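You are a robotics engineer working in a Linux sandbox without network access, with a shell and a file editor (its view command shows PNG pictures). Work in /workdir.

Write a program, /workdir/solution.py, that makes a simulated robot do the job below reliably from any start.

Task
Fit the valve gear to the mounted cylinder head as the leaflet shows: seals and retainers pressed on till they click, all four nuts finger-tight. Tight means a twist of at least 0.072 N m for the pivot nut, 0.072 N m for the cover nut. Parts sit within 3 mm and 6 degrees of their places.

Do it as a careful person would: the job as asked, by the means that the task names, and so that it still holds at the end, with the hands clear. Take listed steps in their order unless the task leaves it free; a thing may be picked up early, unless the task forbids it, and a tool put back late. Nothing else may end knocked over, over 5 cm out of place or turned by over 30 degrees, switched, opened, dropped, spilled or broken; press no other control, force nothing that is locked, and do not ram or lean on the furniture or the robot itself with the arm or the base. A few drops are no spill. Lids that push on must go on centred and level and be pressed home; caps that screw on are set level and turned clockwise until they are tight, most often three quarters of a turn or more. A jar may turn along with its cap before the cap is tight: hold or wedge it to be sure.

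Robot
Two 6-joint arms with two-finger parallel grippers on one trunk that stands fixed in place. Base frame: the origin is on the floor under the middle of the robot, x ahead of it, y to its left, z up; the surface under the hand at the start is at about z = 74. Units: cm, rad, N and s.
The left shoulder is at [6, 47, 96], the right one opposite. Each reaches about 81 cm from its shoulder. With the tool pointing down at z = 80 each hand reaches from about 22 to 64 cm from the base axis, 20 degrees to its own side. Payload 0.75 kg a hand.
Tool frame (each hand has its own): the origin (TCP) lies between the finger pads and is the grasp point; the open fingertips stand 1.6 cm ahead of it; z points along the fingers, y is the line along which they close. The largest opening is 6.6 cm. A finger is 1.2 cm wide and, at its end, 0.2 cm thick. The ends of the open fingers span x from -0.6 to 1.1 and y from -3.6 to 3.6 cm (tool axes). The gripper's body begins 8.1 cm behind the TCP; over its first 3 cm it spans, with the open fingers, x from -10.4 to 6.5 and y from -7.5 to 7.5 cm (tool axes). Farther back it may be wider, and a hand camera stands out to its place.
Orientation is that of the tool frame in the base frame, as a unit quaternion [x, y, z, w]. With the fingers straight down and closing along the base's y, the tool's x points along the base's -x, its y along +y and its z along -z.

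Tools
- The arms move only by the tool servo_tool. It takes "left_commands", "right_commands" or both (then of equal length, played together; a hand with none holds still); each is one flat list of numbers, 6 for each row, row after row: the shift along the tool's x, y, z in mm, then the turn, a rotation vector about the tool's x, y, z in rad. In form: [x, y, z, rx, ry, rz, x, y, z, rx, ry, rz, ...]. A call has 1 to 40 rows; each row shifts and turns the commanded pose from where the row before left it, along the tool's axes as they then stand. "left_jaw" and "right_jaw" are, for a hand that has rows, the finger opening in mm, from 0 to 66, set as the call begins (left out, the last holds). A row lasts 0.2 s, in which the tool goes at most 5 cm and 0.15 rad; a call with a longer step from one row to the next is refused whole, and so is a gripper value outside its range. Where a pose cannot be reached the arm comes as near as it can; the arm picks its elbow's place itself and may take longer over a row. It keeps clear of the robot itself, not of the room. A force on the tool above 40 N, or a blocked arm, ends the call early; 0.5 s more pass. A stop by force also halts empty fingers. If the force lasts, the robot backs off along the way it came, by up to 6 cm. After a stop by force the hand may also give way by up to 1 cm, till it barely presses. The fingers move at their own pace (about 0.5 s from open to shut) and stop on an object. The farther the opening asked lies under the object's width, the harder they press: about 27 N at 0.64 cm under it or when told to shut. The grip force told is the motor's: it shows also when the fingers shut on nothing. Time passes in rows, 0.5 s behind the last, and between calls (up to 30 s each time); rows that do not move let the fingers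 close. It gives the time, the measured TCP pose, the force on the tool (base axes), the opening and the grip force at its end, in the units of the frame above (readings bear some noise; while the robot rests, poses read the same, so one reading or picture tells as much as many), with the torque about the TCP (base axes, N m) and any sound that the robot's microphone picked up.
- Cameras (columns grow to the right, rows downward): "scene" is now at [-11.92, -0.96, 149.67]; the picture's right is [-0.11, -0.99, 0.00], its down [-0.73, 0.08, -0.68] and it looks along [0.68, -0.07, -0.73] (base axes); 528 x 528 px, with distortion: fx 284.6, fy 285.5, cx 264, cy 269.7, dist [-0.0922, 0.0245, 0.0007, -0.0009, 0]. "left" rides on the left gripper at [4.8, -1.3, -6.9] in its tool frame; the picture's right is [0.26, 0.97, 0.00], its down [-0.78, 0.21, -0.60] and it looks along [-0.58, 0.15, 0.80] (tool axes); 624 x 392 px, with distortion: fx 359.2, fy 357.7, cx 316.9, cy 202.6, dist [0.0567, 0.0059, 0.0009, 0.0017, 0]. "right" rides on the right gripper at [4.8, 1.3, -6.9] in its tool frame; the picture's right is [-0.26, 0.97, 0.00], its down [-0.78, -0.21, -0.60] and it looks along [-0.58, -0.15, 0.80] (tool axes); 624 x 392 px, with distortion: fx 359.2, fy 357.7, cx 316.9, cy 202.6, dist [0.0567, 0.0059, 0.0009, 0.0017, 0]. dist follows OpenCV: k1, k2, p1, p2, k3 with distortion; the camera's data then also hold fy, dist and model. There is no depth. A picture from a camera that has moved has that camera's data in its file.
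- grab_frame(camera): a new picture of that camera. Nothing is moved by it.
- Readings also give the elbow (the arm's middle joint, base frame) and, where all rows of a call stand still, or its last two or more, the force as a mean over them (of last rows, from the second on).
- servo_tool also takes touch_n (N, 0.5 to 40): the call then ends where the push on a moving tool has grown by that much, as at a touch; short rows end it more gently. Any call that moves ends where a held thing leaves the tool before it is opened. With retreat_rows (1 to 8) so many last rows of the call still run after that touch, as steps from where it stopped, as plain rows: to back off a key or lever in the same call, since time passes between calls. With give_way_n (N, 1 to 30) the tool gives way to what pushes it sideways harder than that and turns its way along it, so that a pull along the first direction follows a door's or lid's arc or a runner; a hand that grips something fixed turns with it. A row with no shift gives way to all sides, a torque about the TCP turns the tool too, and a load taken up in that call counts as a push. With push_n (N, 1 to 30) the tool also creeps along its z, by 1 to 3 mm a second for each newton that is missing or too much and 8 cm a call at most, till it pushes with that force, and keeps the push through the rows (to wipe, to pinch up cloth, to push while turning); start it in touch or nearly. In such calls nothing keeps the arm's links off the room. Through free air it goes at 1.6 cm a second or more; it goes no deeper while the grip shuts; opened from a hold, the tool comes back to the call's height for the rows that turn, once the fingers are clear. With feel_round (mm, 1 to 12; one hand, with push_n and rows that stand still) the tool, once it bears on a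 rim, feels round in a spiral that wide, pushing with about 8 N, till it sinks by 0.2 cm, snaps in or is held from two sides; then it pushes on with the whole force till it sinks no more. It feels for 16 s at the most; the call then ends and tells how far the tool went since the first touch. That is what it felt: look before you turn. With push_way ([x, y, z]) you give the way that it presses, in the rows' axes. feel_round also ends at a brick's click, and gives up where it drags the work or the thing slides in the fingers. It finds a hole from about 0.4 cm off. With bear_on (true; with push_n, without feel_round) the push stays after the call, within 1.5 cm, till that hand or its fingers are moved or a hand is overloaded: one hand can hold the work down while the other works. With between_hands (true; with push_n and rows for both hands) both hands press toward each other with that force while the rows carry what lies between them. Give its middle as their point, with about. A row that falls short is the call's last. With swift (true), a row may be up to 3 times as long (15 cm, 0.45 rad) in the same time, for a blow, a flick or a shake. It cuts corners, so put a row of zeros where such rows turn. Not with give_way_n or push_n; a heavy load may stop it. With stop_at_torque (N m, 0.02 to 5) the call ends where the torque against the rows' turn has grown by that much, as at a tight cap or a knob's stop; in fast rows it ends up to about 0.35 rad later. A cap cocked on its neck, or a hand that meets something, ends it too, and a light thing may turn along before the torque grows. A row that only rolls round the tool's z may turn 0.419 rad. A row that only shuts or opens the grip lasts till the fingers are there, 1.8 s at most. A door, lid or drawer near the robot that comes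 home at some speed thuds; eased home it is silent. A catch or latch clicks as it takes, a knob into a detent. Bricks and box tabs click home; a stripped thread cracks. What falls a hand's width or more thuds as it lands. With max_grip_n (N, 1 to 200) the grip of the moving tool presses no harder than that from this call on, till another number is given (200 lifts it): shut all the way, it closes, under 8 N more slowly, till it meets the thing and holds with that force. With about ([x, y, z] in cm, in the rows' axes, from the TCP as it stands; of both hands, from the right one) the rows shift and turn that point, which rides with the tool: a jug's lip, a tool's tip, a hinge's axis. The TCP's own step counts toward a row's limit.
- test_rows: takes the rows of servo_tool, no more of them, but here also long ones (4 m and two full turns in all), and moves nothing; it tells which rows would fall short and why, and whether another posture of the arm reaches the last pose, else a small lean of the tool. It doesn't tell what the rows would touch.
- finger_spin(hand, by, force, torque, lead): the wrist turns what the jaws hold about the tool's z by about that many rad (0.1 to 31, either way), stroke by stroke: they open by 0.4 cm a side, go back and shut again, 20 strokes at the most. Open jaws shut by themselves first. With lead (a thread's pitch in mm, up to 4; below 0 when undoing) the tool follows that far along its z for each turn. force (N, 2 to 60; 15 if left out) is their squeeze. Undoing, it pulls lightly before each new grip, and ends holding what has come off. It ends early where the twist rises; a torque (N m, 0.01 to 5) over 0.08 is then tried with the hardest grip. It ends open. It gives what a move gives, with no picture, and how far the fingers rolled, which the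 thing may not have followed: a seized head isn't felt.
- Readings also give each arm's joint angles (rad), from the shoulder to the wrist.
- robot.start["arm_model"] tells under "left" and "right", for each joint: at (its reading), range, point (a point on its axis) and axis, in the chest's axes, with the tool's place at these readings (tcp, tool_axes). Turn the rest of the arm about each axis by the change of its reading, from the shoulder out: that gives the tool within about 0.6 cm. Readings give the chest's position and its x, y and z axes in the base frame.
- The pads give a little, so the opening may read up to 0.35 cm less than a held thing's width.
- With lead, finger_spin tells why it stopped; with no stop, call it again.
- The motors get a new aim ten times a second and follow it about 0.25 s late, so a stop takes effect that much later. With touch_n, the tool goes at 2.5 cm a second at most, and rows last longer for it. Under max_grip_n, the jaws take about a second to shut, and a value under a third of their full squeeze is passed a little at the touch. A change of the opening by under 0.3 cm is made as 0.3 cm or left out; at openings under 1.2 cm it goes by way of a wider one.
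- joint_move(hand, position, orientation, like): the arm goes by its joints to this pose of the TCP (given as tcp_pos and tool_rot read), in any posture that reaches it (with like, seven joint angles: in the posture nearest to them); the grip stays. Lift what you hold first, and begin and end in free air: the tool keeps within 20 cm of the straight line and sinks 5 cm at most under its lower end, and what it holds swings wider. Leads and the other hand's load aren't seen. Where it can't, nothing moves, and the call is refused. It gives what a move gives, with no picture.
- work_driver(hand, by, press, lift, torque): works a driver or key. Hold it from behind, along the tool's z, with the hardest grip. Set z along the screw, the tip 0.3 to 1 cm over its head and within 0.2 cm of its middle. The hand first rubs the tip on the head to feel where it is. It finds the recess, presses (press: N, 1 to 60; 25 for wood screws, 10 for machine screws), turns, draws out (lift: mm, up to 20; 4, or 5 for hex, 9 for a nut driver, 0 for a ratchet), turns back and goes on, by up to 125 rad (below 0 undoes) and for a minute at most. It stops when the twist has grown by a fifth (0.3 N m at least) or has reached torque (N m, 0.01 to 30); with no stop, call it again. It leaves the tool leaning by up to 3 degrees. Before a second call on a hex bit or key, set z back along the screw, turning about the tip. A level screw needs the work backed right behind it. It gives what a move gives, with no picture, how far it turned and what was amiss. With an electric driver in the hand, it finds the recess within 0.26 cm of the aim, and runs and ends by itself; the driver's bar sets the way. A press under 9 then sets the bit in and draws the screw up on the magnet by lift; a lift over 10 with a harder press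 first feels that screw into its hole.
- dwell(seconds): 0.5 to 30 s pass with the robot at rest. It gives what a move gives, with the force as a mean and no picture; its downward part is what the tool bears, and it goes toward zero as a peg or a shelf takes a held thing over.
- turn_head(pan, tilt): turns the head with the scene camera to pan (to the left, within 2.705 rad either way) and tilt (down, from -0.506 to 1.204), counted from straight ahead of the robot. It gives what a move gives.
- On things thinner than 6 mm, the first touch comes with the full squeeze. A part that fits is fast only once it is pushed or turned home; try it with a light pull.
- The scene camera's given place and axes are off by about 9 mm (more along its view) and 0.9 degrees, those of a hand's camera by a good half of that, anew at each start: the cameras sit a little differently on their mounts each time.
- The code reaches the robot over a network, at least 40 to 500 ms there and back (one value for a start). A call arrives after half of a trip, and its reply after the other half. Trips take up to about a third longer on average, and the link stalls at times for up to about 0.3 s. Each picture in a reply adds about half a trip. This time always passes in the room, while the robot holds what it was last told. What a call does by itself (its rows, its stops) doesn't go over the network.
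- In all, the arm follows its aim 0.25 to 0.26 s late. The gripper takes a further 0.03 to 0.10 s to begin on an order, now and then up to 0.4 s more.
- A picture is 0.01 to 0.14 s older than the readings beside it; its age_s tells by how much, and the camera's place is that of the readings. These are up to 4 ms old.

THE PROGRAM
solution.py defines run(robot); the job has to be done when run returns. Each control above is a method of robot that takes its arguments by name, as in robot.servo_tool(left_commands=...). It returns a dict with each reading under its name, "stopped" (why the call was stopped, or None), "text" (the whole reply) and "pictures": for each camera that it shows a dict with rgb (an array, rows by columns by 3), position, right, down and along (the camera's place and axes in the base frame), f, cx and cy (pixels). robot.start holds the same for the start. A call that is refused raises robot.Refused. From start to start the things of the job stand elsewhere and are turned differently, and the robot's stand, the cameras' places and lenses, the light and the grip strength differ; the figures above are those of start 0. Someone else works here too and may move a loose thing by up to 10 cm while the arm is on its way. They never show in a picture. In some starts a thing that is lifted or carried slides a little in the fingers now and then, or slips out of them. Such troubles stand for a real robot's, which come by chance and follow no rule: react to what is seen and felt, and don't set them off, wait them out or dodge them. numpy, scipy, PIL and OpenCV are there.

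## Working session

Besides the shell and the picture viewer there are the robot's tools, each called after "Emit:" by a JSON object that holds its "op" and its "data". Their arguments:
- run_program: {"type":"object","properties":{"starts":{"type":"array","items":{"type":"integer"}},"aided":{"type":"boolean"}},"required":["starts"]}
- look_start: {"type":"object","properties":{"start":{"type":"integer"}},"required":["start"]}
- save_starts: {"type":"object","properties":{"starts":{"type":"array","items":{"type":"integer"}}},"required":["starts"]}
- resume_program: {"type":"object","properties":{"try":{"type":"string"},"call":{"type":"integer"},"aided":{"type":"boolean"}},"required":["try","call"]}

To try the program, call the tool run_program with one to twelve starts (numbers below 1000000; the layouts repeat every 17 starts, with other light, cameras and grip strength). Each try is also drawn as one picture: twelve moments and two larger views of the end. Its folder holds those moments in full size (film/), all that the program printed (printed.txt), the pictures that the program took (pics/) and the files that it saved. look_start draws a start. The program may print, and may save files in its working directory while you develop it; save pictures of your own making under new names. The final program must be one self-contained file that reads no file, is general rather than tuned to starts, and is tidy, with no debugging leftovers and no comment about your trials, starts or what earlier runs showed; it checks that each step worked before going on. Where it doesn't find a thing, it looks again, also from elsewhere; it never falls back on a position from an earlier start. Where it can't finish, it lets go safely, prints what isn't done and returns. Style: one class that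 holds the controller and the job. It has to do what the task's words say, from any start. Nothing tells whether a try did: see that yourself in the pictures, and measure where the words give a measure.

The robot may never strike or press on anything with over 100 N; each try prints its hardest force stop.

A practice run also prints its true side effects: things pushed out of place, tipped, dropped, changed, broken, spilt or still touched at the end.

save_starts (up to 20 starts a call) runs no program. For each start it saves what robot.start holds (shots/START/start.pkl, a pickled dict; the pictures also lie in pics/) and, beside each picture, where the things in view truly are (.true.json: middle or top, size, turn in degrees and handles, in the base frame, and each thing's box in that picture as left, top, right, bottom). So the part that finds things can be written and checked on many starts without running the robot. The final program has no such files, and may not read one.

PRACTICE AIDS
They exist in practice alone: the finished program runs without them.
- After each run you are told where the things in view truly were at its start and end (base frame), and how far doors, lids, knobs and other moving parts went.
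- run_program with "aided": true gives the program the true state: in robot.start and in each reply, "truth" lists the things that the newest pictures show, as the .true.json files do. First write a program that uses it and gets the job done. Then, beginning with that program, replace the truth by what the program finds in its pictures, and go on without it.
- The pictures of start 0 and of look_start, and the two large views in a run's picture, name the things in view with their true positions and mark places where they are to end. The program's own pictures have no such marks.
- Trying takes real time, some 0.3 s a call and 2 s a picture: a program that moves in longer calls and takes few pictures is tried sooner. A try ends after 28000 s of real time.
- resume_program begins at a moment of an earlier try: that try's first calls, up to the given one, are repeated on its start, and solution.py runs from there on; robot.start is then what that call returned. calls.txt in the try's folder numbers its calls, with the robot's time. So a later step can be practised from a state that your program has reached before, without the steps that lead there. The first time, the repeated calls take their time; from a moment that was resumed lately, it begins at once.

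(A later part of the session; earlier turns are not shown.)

```bash
cd /workdir; cat src/e_drive.py src/f_see.py
```

```text
# ----------------------------------------------------------------------------- the job

# A joint trails its command by bias + way * play + load * sag + way * |load| * drag (degrees, N m).
LAG = np.array([[0, 0.14, 0, 0], [0, 0.45, -0.13, 0.06], [0, 0.42, -0.05, 0], [0, 0.15, -0.6, 0], [0, 0.2, -0.3, 0],
                [0, 0.12, 0, 0]]) * DEG
LAG_SPREAD = np.array([[0.1, 0.05, 0, 0], [0.4, 0.25, 0.04, 0.03], [0.3, 0.2, 0.06, 0.02], [0.15, 0.05, 0.3, 0],
                       [0.2, 0.08, 0.3, 0], [0.2, 0.05, 0, 0]]) * DEG
LAG_NOISE = np.array([0.06, 0.1, 0.13, 0.12, 0.13, 0.14]) * DEG
GIVE = np.array([0.33, 0.33, 0.3, 0.6, 0.55, 1.0]) * DEG

# What the readings miss: six joint offsets, three joints' bending, the base's place, the hand's seat.
ERROR_SPREAD = np.r_[np.array([1.2, 1.2, 1.5, 4, 4, 5, 0.05, 0.1, 0.3]) * DEG, [0.15] * 3, [0.08] * 3, [0.3 * DEG] * 3]
BENDING = [1, 2, 4]


class Trouble(Exception):
    pass


class ValveGearJob:
    """Drives both arms by their cameras and fits the valve gear, part by part."""

    def __init__(self, robot):
        self.robot, self.reply, self.sounds = robot, robot.start, []
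        self.forms = part_forms()
        self.clouds = {name: cloud_of(form) for name, form in self.forms.items()}
        self.things, self.sightings, self.head = [], [], None
        self.arms = [self.new_arm(name, 18 * k) for k, name in enumerate(("left", "right"))]
        self.belief = np.diag(np.tile(ERROR_SPREAD, 2) ** 2)
        self.take_in(robot.start)

    def new_arm(self, name, first):
        start = self.robot.start
        links = links_of(start["arm_model"][name], np.array(start["chest position"]))
        mount = inv(self.read_pose(start, name)) @ view_of(start["pictures"][name]).read
        return Record(name=name, links=links, side=np.sign(links.shoulder[1]), mount=mount, error=np.zeros(18),
                      slots=np.arange(first, first + 18), lag=LAG.copy(), lag_cover=[np.diag(s ** 2) for s in LAG_SPREAD],
                      aim=None, way=np.zeros(6), synced=False, holds=None, parked=False, bench=np.array([150.0, 120.0, 84.0]))

    # ------------------------------------------------------------------------ readings

    @staticmethod
    def read_pose(reply, name):
        return pose(reply[name + "_tcp_pos"], axes=Rotation.from_quat(reply[name + "_tool_rot"]).as_matrix())

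    def call(self, control, **arguments):
        reply = getattr(self.robot, control)(**arguments)
        self.take_in(reply)
        return reply

    def take_in(self, reply):
        self.reply = reply
        self.sounds += [word for word in ("click", "snap", "thud", "crack") if word in reply["text"]]
        weights = np.repeat([100, 700], 3)
        for arm in self.arms:
            q = np.array(reply[arm.name + "_joint angles"])[JOINTS] * arm.links.signs
            miss = step_between(forward(arm.links, q), self.read_pose(reply, arm.name)) * weights
            rates = jacobian_of(arm.links, q) * weights[:, None]
            arm.q = q + np.linalg.solve(rates.T @ rates + np.eye(6) * 1500 ** 2, rates.T @ miss)
            arm.opening, arm.squeeze = reply[arm.name + "_grip_width"], reply[arm.name + "_finger_force"]
            arm.force = np.array(reply.get(arm.name + "_mean force", reply[arm.name + "_contact_force"]))

    # ------------------------------------------------------------- where the hands truly are

    @staticmethod
    def joint_error(arm, q):
        error = arm.error[:6].copy()
        error[BENDING] += arm.error[6:9] * weight_on(arm.links, q)[BENDING]
        return error

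    def tool(self, arm, q=None):
        q = arm.q if q is None else q
        place = shifted(forward(arm.links, q + self.joint_error(arm, q)), arm.error[9:12])
        return place @ nudged(np.eye(4), arm.error[12:])

    def joints_for(self, arm, tool):
        """The joint readings at which the tool truly has this pose, or None if there are none."""
        q = inverse(arm.links, shifted(tool @ inv(nudged(np.eye(4), arm.error[12:])), -arm.error[9:12]))
        if q is not None:
            q = wrap(q - self.joint_error(arm, q - arm.error[:6]))
            if np.all((q > arm.links.limits[:, 0] + 0.02) & (q < arm.links.limits[:, 1] - 0.02)) and q[2] > 0.33:
                return q
        return None

    def error_rates(self, arm, q, point):
        """How a pose seen at this point moves with each of the arm's errors."""
        tool, points, axes = forward(arm.links, q + self.joint_error(arm, q), True)
        joints = np.vstack([np.cross(axes, point - points).T, axes.T])
        return np.c_[joints, (joints * weight_on(arm.links, q))[:, BENDING], np.eye(6)[:, :3],
                     carried_to(point, tool[:3, 3]) @ np.kron(np.eye(2), tool[:3, :3])]

    # ------------------------------------------------------------------------- motion

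    @staticmethod
    def lag_terms(arm, q, way):
        load = weight_on(arm.links, q)
        return np.c_[np.ones(6), way, load, way * np.abs(load)]

    def lag_at(self, arm, q, way):
        return np.sum(arm.lag * self.lag_terms(arm, q, way), 1)

    def learn_lag(self, arm, distance):
        """After a move through free air, updates how far each joint trails its command."""
        terms = self.lag_terms(arm, arm.q, arm.way)
        for j, cover in enumerate(arm.lag_cover):
            cover[0, 0] += (LAG_NOISE[j] * (0.25 + 0.04 * min(distance, 25))) ** 2
            if abs(arm.way[j]) > 0.95:
                gain = cover @ terms[j] / (terms[j] @ cover @ terms[j] + LAG_NOISE[j] ** 2)
                arm.lag[j] += gain * np.clip(arm.aim[j] - arm.q[j] - arm.lag[j] @ terms[j], -1.5 * DEG, 1.5 * DEG)
                cover -= np.outer(gain, terms[j] @ cover)
        arm.lag[:, 1] = arm.lag[:, 1].clip(0.3 * LAG[:, 1], 2.5 * LAG[:, 1])

    def sync(self, arm, q=None):
        """Commands the arm by an absolute pose, so that its command is known exactly again."""
        q = arm.q + self.lag_at(arm, arm.q, np.zeros(6)) if q is None else q
        place = forward(arm.links, q)
        self.call("joint_move", hand=arm.name, position=place[:3, 3].tolist(),
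                  orientation=Rotation.from_matrix(place[:3, :3]).as_quat().tolist(),
                  like=np.insert(q * arm.links.signs, 2, 0).tolist())
        arm.aim, arm.synced = q, True

    def send(self, arm, aims, opening=None, **options):
        """Plays joint commands, a row each; tells whether they ran through."""
        rows, here = [], forward(arm.links, arm.aim)
        for aim in aims:
            start, goal = here, forward(arm.links, aim)
            step = step_between(start, goal)
            count = int(max(norm(step[:3]) / 4.8, norm(step[3:]) / 0.145)) + 1
            for k in range(count):
                there = nudged(start, step * (k + 1) / count)
                rows.append([*(inv(here) @ there)[:3, 3] * 10, *turn_vector(inv(here) @ there)])
                here = there
        if opening is not None:
            options[arm.name + "_jaw"] = float(np.clip(opening * 10, 0, 66))
        arm.aim, arm.parked = aims[-1], False
        for first in range(0, len(rows), 40):
            reply = self.call("servo_tool", **{arm.name + "_commands": np.ravel(rows[first:first + 40]).tolist()}, **options)
            if reply["stopped"] or "commanded pose" in reply["text"]:
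                arm.aim, arm.synced = arm.q.copy(), False
                for cover, noise in zip(arm.lag_cover, LAG_NOISE):
                    cover[0, 0] += (4 * noise) ** 2
                return False
        return True

    def glide(self, arm, path, speed=4.0, free=True, push=None, pause=0, **options):
        """Moves through joint waypoints, leading each joint by its lag; speed is in cm a row."""
        path = np.array([arm.q, *path])
        poses = [forward(arm.links, q) for q in path]
        steps = np.array([step_between(a, b) for a, b in zip(poses, poses[1:])])
        lengths = np.max([np.linalg.norm(steps[:, :3], axis=1), np.linalg.norm(steps[:, 3:], axis=1) * 28,
                          np.abs(np.diff(path, axis=0)).max(1) * 24], 0)
        marks = np.r_[0, np.cumsum(lengths + 1e-9)]
        count = int(marks[-1] / speed + (2.5 if marks[-1] > 2 * speed else 1.0))
        pace = np.minimum(np.minimum(np.arange(count) + 0.6, count - np.arange(count) - 0.4), 2)
        middle, edge = self.lag_at(arm, arm.q, np.zeros(6)), self.lag_at(arm, arm.q, np.ones(6))
        moving = np.ptp(path, axis=0) > 0.35 * LAG_NOISE
        way, last, aims = ((arm.aim - arm.q - middle) / (edge - middle)).clip(-1, 1), arm.q, []
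        for mark in np.cumsum(pace) / pace.sum() * marks[-1]:
            q = np.array([np.interp(mark, marks, column) for column in path.T])
            way, last, lead = (way + (q - last) / (0.2 * LAG_NOISE)).clip(-1, 1) * moving, q, 0
            if push is not None:
                lead = GIVE * (jacobian_of(arm.links, q)[:3].T @ push) / 100
                way = (lead / (0.1 * DEG)).clip(-1, 1)
            aims.append(q + self.lag_at(arm, q, way) + lead)
        arm.way = way
        done = self.send(arm, [arm.aim] * pause + aims, **options)
        if done and free and push is None:
            self.learn_lag(arm, marks[-1])
        return done

    def line(self, arm, goals, start=None):
        """Joint waypoints along straight lines through the tool poses, or None if they leave the reach."""
        here, path = self.tool(arm) if start is None else start, []
        for goal in goals:
            step = step_between(here, goal)
            count = int(max(norm(step[:3]) / 1.0, norm(step[3:]) / 0.1)) + 1
            path += [self.joints_for(arm, blend(here, goal, (k + 1) / count)) for k in range(count)]
            here = goal
        if any(q is None for q in path) or np.abs(np.diff([path[0], *path], axis=0)).max() > 0.8:
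            return None
        return path

    def slide(self, arm, *goals, speed=1.5, **options):
        path = self.line(arm, goals)
        if path is None:
            raise Trouble("a pose is out of reach")
        return self.glide(arm, path, speed, **options)

    def wiggle(self, arm, goal, radius, loops):
        """Moves to a pose while the wrist draws small circles."""
        end, count = self.joints_for(arm, goal), 8 * loops
        if end is None:
            raise Trouble("a pose is out of reach")
        path, angles = np.linspace(arm.q, end, count + 1)[1:], np.arange(1, count + 1) * math.pi / 4
        swing = radius / arm.links.hand * np.minimum(np.minimum(angles / 4, (angles[-1] - angles) / 2), 1)
        path[:, 3] += swing * np.sin(angles) / max(math.sin(end[4]), 0.4)
        path[:, 4] += swing * np.cos(angles)
        return self.glide(arm, path, max(radius, norm(step_between(self.tool(arm), goal)[:3]) / count), free=False)

    def settle(self, arm, goal, across=0.04, height=0.1, point=(0, 0, 1.4), turned=0.6 * DEG, tries=6):
        """Corrects the tool till a point that rides with it lies where the goal has it."""
        for _ in range(tries):
            here = self.tool(arm)
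            miss = apply(goal, point) - apply(here, point)
            if norm(miss[:2]) < across and abs(miss[2]) < height and norm(step_between(here, goal)[3:]) < turned:
                return True
            self.slide(arm, goal, speed=0.6)
        return False

    def grip(self, arm, opening, rows=3, **options):
        return self.send(arm, [arm.aim] * rows, opening, **options)

    # ------------------------------------------------------------------------- seeing

    def look(self, arm):
        view = view_of(self.robot.grab_frame(camera=arm.name)["pictures"][arm.name])
        view.arm, view.q, view.opening = arm, arm.q.copy(), arm.opening
        view.held = [(fingers_form(round(arm.opening, 2)), inv(arm.mount))]
        view.pose = self.tool(arm) @ arm.mount
        return view

    def find_mount(self, arm, views):
        """Finds the camera's place on the hand from the fingertips' outlines; tells whether they fit."""
        cover = spread_along(arm.mount, [0.7, 0.7, 1.2, *[0.6 * DEG] * 3])
        places = [pose(arm.mount[:3, 2] * shift) for shift in np.linspace(-2.2, 2.2, 19)]
        shown = [(Record(**{**vars(view), "pose": arm.mount, "held": []}), fingers_form(round(view.opening, 2)))
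                 for view in views]
        starts = [fit(view, form, np.eye(4), cover, start=start).pose
                  for view, form in shown for start in sweep(view, form, places, 90, keep=4)]
        fits = max(([fit(view, form, np.eye(4), cover, reach=5, start=start) for view, form in shown] for start in starts),
                   key=lambda row: sum(f.score for f in row))
        self.note("fingers", np.array([f.score for f in fits]), np.array([f.pose[2, 3] for f in fits]))
        if np.mean([f.score for f in fits]) < 0.55:
            return False
        info = np.linalg.inv(cover) + sum(f.info for f in fits)
        step = np.linalg.solve(info, sum(f.info @ step_between(np.eye(4), f.measured) for f in fits))
        arm.mount = inv(nudged(np.eye(4), step)) @ arm.mount
        for view in views:
            view.held = [(view.held[0][0], inv(arm.mount))]
            view.pose = self.tool(arm, view.q) @ arm.mount
        return True

    def new_thing(self, name, place, doubt=2.0):
        """A thing that stands on the table about here."""
        loose = name == "gasket"
        turned = 1e-3 if PERIOD[name] == 0 else 0.15
        spread = np.array([doubt, doubt, 0.4 if loose else 0.01, *[0.08 if loose else 0.001] * 2, turned])
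        return Record(name=name, form=self.forms[name], pose=place, rest=place, spread=spread, slots=None, seat=None,
                      misses=0)

    def sight_noise(self, view, thing):
        """What the arm's play and a picture's blur add to a sighting, as a covariance."""
        eye, point = view.pose[:3, 3], thing.pose[:3, 3]
        rates = carried_to(point, self.tool(view.arm, view.q)[:3, 3]) * np.repeat([0.035, 0.1 * DEG], 3)
        ray, pixel = point - eye, norm(point - eye) / (view.f * thing.form.radius)
        depth = np.r_[ray * 0.5 * pixel, 0, 0, 0]
        return rates @ rates.T + np.outer(depth, depth) + np.diag(np.repeat([0, pixel], 3) ** 2)

    def doubt_of(self, view, thing):
        """The covariance of the pose at which this view should show the thing."""
        rates = self.error_rates(view.arm, view.q, thing.pose[:3, 3])
        if thing.slots is None:
            cover = rates @ self.belief[np.ix_(view.arm.slots, view.arm.slots)] @ rates.T + np.diag(thing.spread ** 2)
        else:
            slots, rates = np.r_[view.arm.slots, thing.slots], np.c_[rates, -np.eye(6)]
            cover = rates @ self.belief[np.ix_(slots, slots)] @ rates.T
        return 2 * (cover + self.sight_noise(view, thing))

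    def blockers(self, view, thing):
        """The things that may stand between the camera and this one."""
        eye, middle = view.pose[:3, 3], apply(thing.pose, thing.form.centre)
        out = []
        for other in self.things:
            to = apply(other.pose, other.form.centre) - eye
            along = np.clip(to @ unit(middle - eye), 0, norm(middle - eye))
            if other is not thing and norm(to - unit(middle - eye) * along) < other.form.radius + thing.form.radius:
                out.append((other.form, other.pose))
        return out

    def search(self, view, thing, cover, yaws=(0.0,)):
        """The best fit of a thing's shape within its doubt."""
        ray = apply(thing.pose, thing.form.centre) - view.pose[:3, 3]
        flat, size = np.eye(3) - np.outer(unit(ray), unit(ray)), thing.form.radius * view.f / norm(ray)
        across = math.sqrt(np.linalg.eigvalsh(flat @ cover[:3, :3] @ flat)[-1]) * view.f / norm(ray)
        depth = math.sqrt(unit(ray) @ cover[:3, :3] @ unit(ray))
        others, starts = self.blockers(view, thing), [thing.pose]
        if across > 4 or len(yaws) > 1:
            shares = (0, -0.8, 0.8, -1.6, 1.6) if depth / norm(ray) * size > 2.5 else (0,)
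            places = [nudged(thing.pose, np.r_[unit(ray) * depth * share, 0, 0, yaw]) for share in shares for yaw in yaws]
            starts = sweep(view, thing.form, places, min(2.5 * across + 4, 110), others, keep=4 + len(yaws) // 3)
        fits = [fit(view, thing.form, nudged(thing.pose, np.r_[np.zeros(5), yaw_of(start @ inv(thing.pose)) * (len(yaws) > 1)]),
                    cover, others, reach=min(8.0, 3 + 2 * across), start=start) for start in starts]
        return max(fits, key=lambda f: f.score * min(f.length, 12) / 12 - 0.004 * f.surprise ** 2)

    def sight(self, view, thing, least=0.42, yaws=(0.0,)):
        """Looks for a thing where it is believed to be; a sighting corrects it and the arm's errors."""
        view.pose = self.tool(view.arm, view.q) @ view.arm.mount
        found = self.search(view, thing, self.doubt_of(view, thing), yaws)
        if found.score < least or found.length < 8 or found.surprise > 5:
            return None
        self.record(view, thing, found)
        return found

    def record(self, view, thing, found):
        noise = self.sight_noise(view, thing) + np.diag([0, 0, 0, 0, 0, PERIOD[thing.name] == 0]) + np.eye(6) * 1e-9
        weight = found.info - found.info @ np.linalg.solve(found.info + np.linalg.inv(noise), found.info)
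        if thing.slots is None:
            thing.pose = thing.rest = pose([*found.pose[:2, 3], thing.rest[2, 3]], yaw_of(found.pose))
            thing.spread = np.r_[5, 5, thing.spread[2:]]
        relative = inv(view.pose) @ found.pose
        self.sightings.append(Record(arm=view.arm, q=view.q, thing=thing, weight=weight,
                                     relative=inv(view.pose) @ found.measured))
        self.calibrate()
        view.pose = self.tool(view.arm, view.q) @ view.arm.mount
        found.pose = view.pose @ relative

    def calibrate(self):
        """Solves for the arms' errors and the things' poses that explain all sightings best."""
        things = list({id(s.thing): s.thing for s in self.sightings}.values())
        for k, thing in enumerate(things):
            thing.slots = np.arange(6) + 36 + 6 * k
        stiffness = 1 / np.concatenate([ERROR_SPREAD, ERROR_SPREAD] + [thing.spread for thing in things]) ** 2
        for _ in range(6):
            info = np.diag(stiffness)
            pull = -stiffness * np.concatenate([arm.error for arm in self.arms]
                                               + [step_between(thing.rest, thing.pose) for thing in things])
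            for s in self.sightings:
                seen = self.tool(s.arm, s.q) @ s.arm.mount @ s.relative
                miss = step_between(s.thing.pose, seen)
                miss[5] = wrap(miss[5], PERIOD[s.thing.name] or 1e-3)
                slots, rates = np.r_[s.arm.slots, s.thing.slots], np.c_[self.error_rates(s.arm, s.q, seen[:3, 3]), -np.eye(6)]
                s.misfit = math.sqrt(max(miss @ s.weight @ miss, 0))
                weighted = rates.T @ s.weight * min(1, 4 / (s.misfit + 1e-9))
                info[np.ix_(slots, slots)] += weighted @ rates
                pull[slots] -= weighted @ miss
            self.belief = np.linalg.inv(info)
            step = self.belief @ pull
            for arm in self.arms:
                arm.error = arm.error + step[arm.slots]
            for thing in things:
                thing.pose = nudged(thing.pose, step[thing.slots])
            if step @ info @ step < 1:
                break
```

```bash
cd /workdir; cat src/g_plan.py
```

```text
    # ----------------------------------------------------------------------- planning

    def clearance(self, tool, opening, skip=None, load=None, limit=1.5):
        """How far the hand, and a (shape, pose in the hand) that it carries, keep from the things and the table."""
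        hand = fingers_form(round(min(opening, 6.6), 1), True)
        body = apply(tool, hand.corners[48:])[:, 2].min() - TABLE - 0.6
        gap = min(limit, body)
        for form, place in [(hand, tool)] + ([(load[0], tool @ load[1])] if load else []):
            back, middle = inv(place), apply(place, form.centre)
            low = apply(place, form.corners)[:, 2].min()
            for thing in self.things:
                centre = apply(thing.pose, thing.form.centre)
                if thing is not skip and norm(centre - middle) < form.radius + thing.form.radius + limit:
                    cloud = self.clouds[thing.name]
                    cloud = cloud[cloud[:, 2] > low - thing.pose[2, 3] - limit - 1]
                    gap = gap_to(form, apply(back @ thing.pose, cloud), gap)
        return gap

    def strain(self, arm, *tools):
        """How ill a pose, and those that follow it in one motion, suit the arm; infinite out of reach."""
        worst, last = 0.0, None
        for tool in tools:
            q = self.joints_for(arm, tool)
            if (q is None or q[2] < 0.42 or q[4] < 0.2 or abs(q[5]) > 2.98
                    or (last is not None and np.abs(q - last).max() > 1.6)):
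                return math.inf
            cost = (3 * (max(0.8 - q[2], 0) / 0.4) ** 2 + max(0.55 - q[4], 0) * 3 + max(abs(q[5]) - 2.8, 0) * 5
                    + 0.3 * abs(q[3]))
            worst, last = max(worst, cost if last is None else 0.6 * cost), q
        return worst

    def holds_of(self, name):
        """All the ways to hold a part, each with the tool's pose in the part's frame."""
        holds = []
        for (x, y, z, heading, width, cost), tilt, over in itertools.product(grips_of(name), np.arange(0, 51, 5) * DEG, (0, 1)):
            z = z if name == "gasket" else max(z, 0.56 * math.sin(tilt) + (0.2 if name == "cover nut" else 0.1))
            slant = abs(tilt - 30 * DEG) if over else tilt + 30 * DEG
            holds.append(Record(place=hand_pose([x, y, z], heading, tilt, over), width=width, tilt=tilt, over=over,
                                cost=cost + tilt + 4 * max(tilt - 35 * DEG, 0), slant=(slant / (30 * DEG)) ** 2))
        return holds

    @staticmethod
    def turns_of(place, period):
        """The poses in which a thing of this symmetry looks as it does at the place."""
        step = period or 10 * DEG
        return [place @ pose(yaw=step * k) for k in range(round(2 * math.pi / step))]

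    def stand_off(self, arm, tool, skip):
        """A pose behind and above a grasp from which the camera sees the thing, or None."""
        for back, up in ((5, 2), (4, 4), (6, 0.5), (2, 6), (3, 1.5)):
            place = shifted(tool, up * UP - back * tool[:3, 2])
            if self.strain(arm, tool, place) < math.inf and all(
                    self.clearance(blend(shifted(tool, 1.2 * UP), place, share), 2.5 + share, skip) > 0.4 for share in (1, 0.5)):
                return place
        return None

    def reach_cost(self, arm, hold, place, thing):
        """The cost of taking or leaving a thing at this pose on the table."""
        tool = place @ hold.place
        was, thing.pose = thing.pose, place
        own = self.clearance(tool, hold.width + 0.7, limit=0.3)
        thing.pose = was
        if own < 0.12:
            return math.inf
        gap = min(self.clearance(shifted(tool, up * UP), hold.width + 0.9, thing) for up in (0, 1.2))
        if gap < 0.15 or self.stand_off(arm, tool, thing) is None:
            return math.inf
        return 1.5 * max(1.2 - gap, 0) ** 2 + 3 * (0.3 - own)

    def depth_for(self, hold, place, spot, thing):
        """How low the hand can take a part toward its seat, and the hand's least clearance on the way."""
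        lowest, least = math.inf, 0.6
        for z in np.linspace(spot.entry + 1, spot.leave, int((spot.entry + 1 - spot.leave) / 0.6) + 2):
            gap = self.clearance(shifted(place, (z - spot.place[2, 3]) * UP) @ hold.place, hold.width + 0.4, thing, limit=0.6)
            if gap < 0.14:
                break
            lowest, least = z, min(least, gap)
        return lowest, least

    def seat_cost(self, hold, place, spot, thing):
        lowest, least = self.depth_for(hold, place, spot, thing)
        if lowest > max(min(spot.entry - 1.2, spot.gates[-1] - 0.5), spot.leave + 0.01):
            return math.inf
        for angle in (20, 40, 60) if "nut" in spot.name else ():
            turned = place @ pose(UP * (spot.leave - spot.place[2, 3]), -angle * DEG) @ hold.place
            least = min(least, self.clearance(turned, hold.width + 0.8, thing, limit=0.6))
        return 0.6 * (lowest - spot.leave) + 2 * (0.6 - least) if least > 0.14 else math.inf

    def choices(self, arm, hold, places, moves):
        """Rows of (strain, pose) for the poses that the arm reaches with this hold, also after the moves; best first."""
        tools = np.array([move @ hold.place for move in (np.eye(4), *moves)])
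        rows = [(self.strain(arm, *(place @ tools)), place) for place in places]
        return sorted([row for row in rows if row[0] < math.inf], key=lambda row: row[0])

    @staticmethod
    def cheapest(rows, extra, bound=math.inf):
        """The row of (cost, pose) that is best once a further, slowly reckoned cost is added."""
        best = (bound, None)
        for cost, place in rows:
            if cost >= best[0] - 0.05:
                break
            best = min(best, (cost + extra(place), place), key=lambda row: row[0])
        return best if best[1] is not None else (math.inf, None)

    def plan_carry(self, thing, spot):
        """How to take a thing on toward its seat: straight there, or first to a better place on the table."""
        starts = self.turns_of(thing.pose, PERIOD[thing.name])
        ends = self.turns_of(self.head.pose @ spot.place, spot.period)
        lift = pose(UP * (3.6 if thing.name == "rod" else 2.0))
        moves = [pose(UP * (spot.entry + 1.3 - spot.place[2, 3]))]
        moves += [pose(UP, -angle * DEG) for angle in (30, 60) if "nut" in thing.name]
        ways = [Record(arm=arm, hold=hold, taking=self.choices(arm, hold, starts, [lift]), take=None, fit=None,
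                       fitting=self.choices(arm, hold, ends, moves))
                for arm in self.arms for hold in self.holds_of(thing.name)]
        fine = 0.1 if thing.name in ("gasket", "cover", "pivot nut", "cover nut") else 0.6

        def take(way):
            way.take = way.take or self.cheapest(way.taking, lambda at: self.reach_cost(way.arm, way.hold, at, thing))
            return way.take[0] + way.hold.cost

        def fitted(way):
            way.fit = way.fit or self.cheapest(way.fitting, lambda at: self.seat_cost(way.hold, at, spot, thing))
            return way.fit[0] + fine * way.hold.slant

        def ranked(rough, exact, count):
            rows = []
            for way in sorted(ways, key=rough):
                if rough(way) == math.inf or (len(rows) >= count and rough(way) > rows[count - 1][0]):
                    break
                rows = sorted(rows + [(exact(way), way)], key=lambda row: row[0])
            return [row for row in rows[:count] if row[0] < math.inf]

        def first(rows):
            return rows[0][0] if rows else math.inf

        plan = None
        for cost, way in ranked(lambda w: first(w.taking) + first(w.fitting) + w.hold.cost + fine * w.hold.slant,
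                                lambda w: take(w) + fitted(w), 1):
            plan = Record(cost=cost, arm=way.arm, hold=way.hold, start=way.take[1], end=way.fit[1], final=True)
        if plan and plan.cost < 4.5:
            return plan
        takers = ranked(lambda w: first(w.taking) + w.hold.cost, take, 14)
        fitters = ranked(lambda w: first(w.fitting) + w.hold.cost + fine * w.hold.slant, lambda w: fitted(w) + w.hold.cost, 10)
        return self.plan_stop(thing, takers, fitters, plan) if takers and fitters else plan

    def plan_stop(self, thing, takers, fitters, plan):
        """Improves on a plan, if it can, by setting the thing down where a better hold can take it over."""
        rows = []
        for place in self.free_places(thing):
            for yaw in np.arange(0, PERIOD[thing.name] or 1e-3, 15 * DEG):
                turns = self.turns_of(pose(place, yaw), PERIOD[thing.name] or 20 * DEG)
                legs = [sorted([(cost + strain, way, at) for cost, way in ways
                                for strain, at in self.choices(way.arm, way.hold, turns, [])[:3]], key=lambda leg: leg[0])
                        for ways in (takers, fitters)]
                if all(legs):
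                    rows.append((legs[0][0][0] + legs[1][0][0] + 2.5, legs))
        for rough, legs in sorted(rows, key=lambda row: row[0])[:40]:
            if plan and rough > plan.cost - 0.3:
                break
            best = [self.cheapest([(leg[0], leg) for leg in side[:6]],
                                  lambda leg: self.reach_cost(leg[1].arm, leg[1].hold, leg[2], thing)) for side in legs]
            cost = best[0][0] + best[1][0] + 2.5
            if cost < (plan.cost if plan else math.inf):
                _, way, end = best[0][1]
                plan = Record(cost=cost, arm=way.arm, hold=way.hold, start=way.take[1], end=end, final=False)
        return plan

    def free_places(self, thing, count=7):
        """Places on the table before the head with the most room round them, for both arms to reach."""
        rows, chosen = [], []
        for x, y in itertools.product(self.head.pose[0, 3] - np.arange(9, 19.1, 1.5), np.arange(-26, 26.1, 2)):
            place = np.array([x, y, TABLE])
            room = min(np.linalg.norm((apply(other.pose, self.clouds[other.name][::7]) - place)[:, :2], axis=1).min()
                       for other in self.things if other is not thing) - thing.form.radius
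            if room > 1.0 and x - thing.form.radius > self.head.pose[0, 3] - 23:
                rows.append((min(room, 4.0) - 0.06 * abs(y), place))
        for _, place in sorted(rows, key=lambda row: -row[0]):
            if len(chosen) < count and all(norm(place - other) > 5 for other in chosen):
                chosen.append(place)
        return chosen

    def plan_strokes(self, spot, width):
        """The arm, the hand's tilt and the range of headings for turning a nut on its stud."""
        best, tips = (math.inf, None), apply(self.head.pose @ spot.place, [0, 0, 0.6])
        for arm, tilt, over in itertools.product(self.arms, np.arange(0, 46, 5) * DEG, (0, 1)):
            headings = bearing(tips - arm.links.shoulder) + np.arange(120, -121, -15) * DEG
            costs = np.array([max(self.strain(arm, hand_pose(tips + up * UP, heading, tilt, over)) for up in (0, 1))
                              for heading in headings])
            if np.sum(costs < math.inf) < 5 or tilt + costs.min() > best[0]:
                continue
            for k in np.flatnonzero(costs < math.inf):
                room = self.clearance(hand_pose(tips, headings[k], tilt, over), width + 0.9, limit=0.8)
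                costs[k] += 4 * (0.8 - room) if room > 0.2 else math.inf
            for steps, extra in ((8, 0.0), (4, 1.0)):
                for k in range(len(headings) - steps):
                    joints = [self.joints_for(arm, hand_pose(tips, heading, tilt, over)) for heading in headings[k:k + steps + 1]]
                    cost = costs[k:k + steps + 1].max() + extra + tilt + 0.5 * over
                    if cost < best[0] and np.abs(np.diff(joints, axis=0)).max() < 0.8:
                        best = (cost, Record(arm=arm, tilt=tilt, over=over, first=headings[k], last=headings[k + steps]))
        return best[1]

    def travel(self, arm, goal, opening=None):
        """Takes the hand to a pose through free air, over whatever stands between."""
        for other in self.arms:
            if other is not arm and not other.parked:
                self.park(other)
        end = self.joints_for(arm, goal)
        if end is None:
            raise Trouble("a pose is out of reach")
        self.swing(arm, end, opening)

    def swing(self, arm, end, opening=None):
        held = arm.holds
        skip, load = (held.thing, (held.thing.form, held.place)) if held else (None, None)
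        width = max(arm.opening, opening or 0)

        def gap(q):
            return self.clearance(self.tool(arm, q), width, skip, load, 2.0)

        def raised(q, height):
            tool = self.tool(arm, q)
            rise = max(height - tool[2, 3], 0) / norm((tool[:3, 3] - arm.links.shoulder)[:2])
            return q - [0, min(rise, 0.5), 0, 0, -0.5 * min(rise, 0.5, arm.links.limits[4, 1] - 0.1 - q[4]), 0]

        far = norm(self.tool(arm, end)[:3, 3] - self.tool(arm)[:3, 3]) > 8 or np.abs(end - arm.q).max() > 0.5
        hang = held.thing.form.radius if held else 0
        needs, best = (gap(arm.q), gap(end)), (-math.inf, None)
        for height in TABLE + np.array([9 + hang if far else 0, 13, 17, 21, 25, 30, 35]):
            path = [arm.q, raised(arm.q, height), raised(end, height), end]
            counts = [int(np.abs(b - a).max() / 0.03) + 1 for a, b in zip(path, path[1:])]
            samples = np.vstack([np.linspace(a, b, n + 1)[1:] for a, b, n in zip(path, path[1:], counts)])
            worst = math.inf
            for q in samples[np.random.default_rng(0).permutation(len(samples))]:
                need = min(1.5, *(0.7 * have + 12 * np.abs(q - at).max() for have, at in zip(needs, (arm.q, end))))
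                worst = min(worst, gap(q) - need)
                if worst < min(best[0], 0):
                    break
            best = max(best, (worst, samples), key=lambda row: row[0])
            if worst >= 0:
                break
        if not arm.synced and needs[0] > 1.9:
            self.sync(arm)
        if not self.glide(arm, best[1], 4.0 if far else 2.0, opening=opening):
            raise Trouble("the arm was stopped on its way")

    def park(self, arm):
        self.swing(arm, self.joints_for(arm, pose([27, 44 * arm.side, 108], axes=tool_axes(0, 0, 0))))
        arm.parked = True
```

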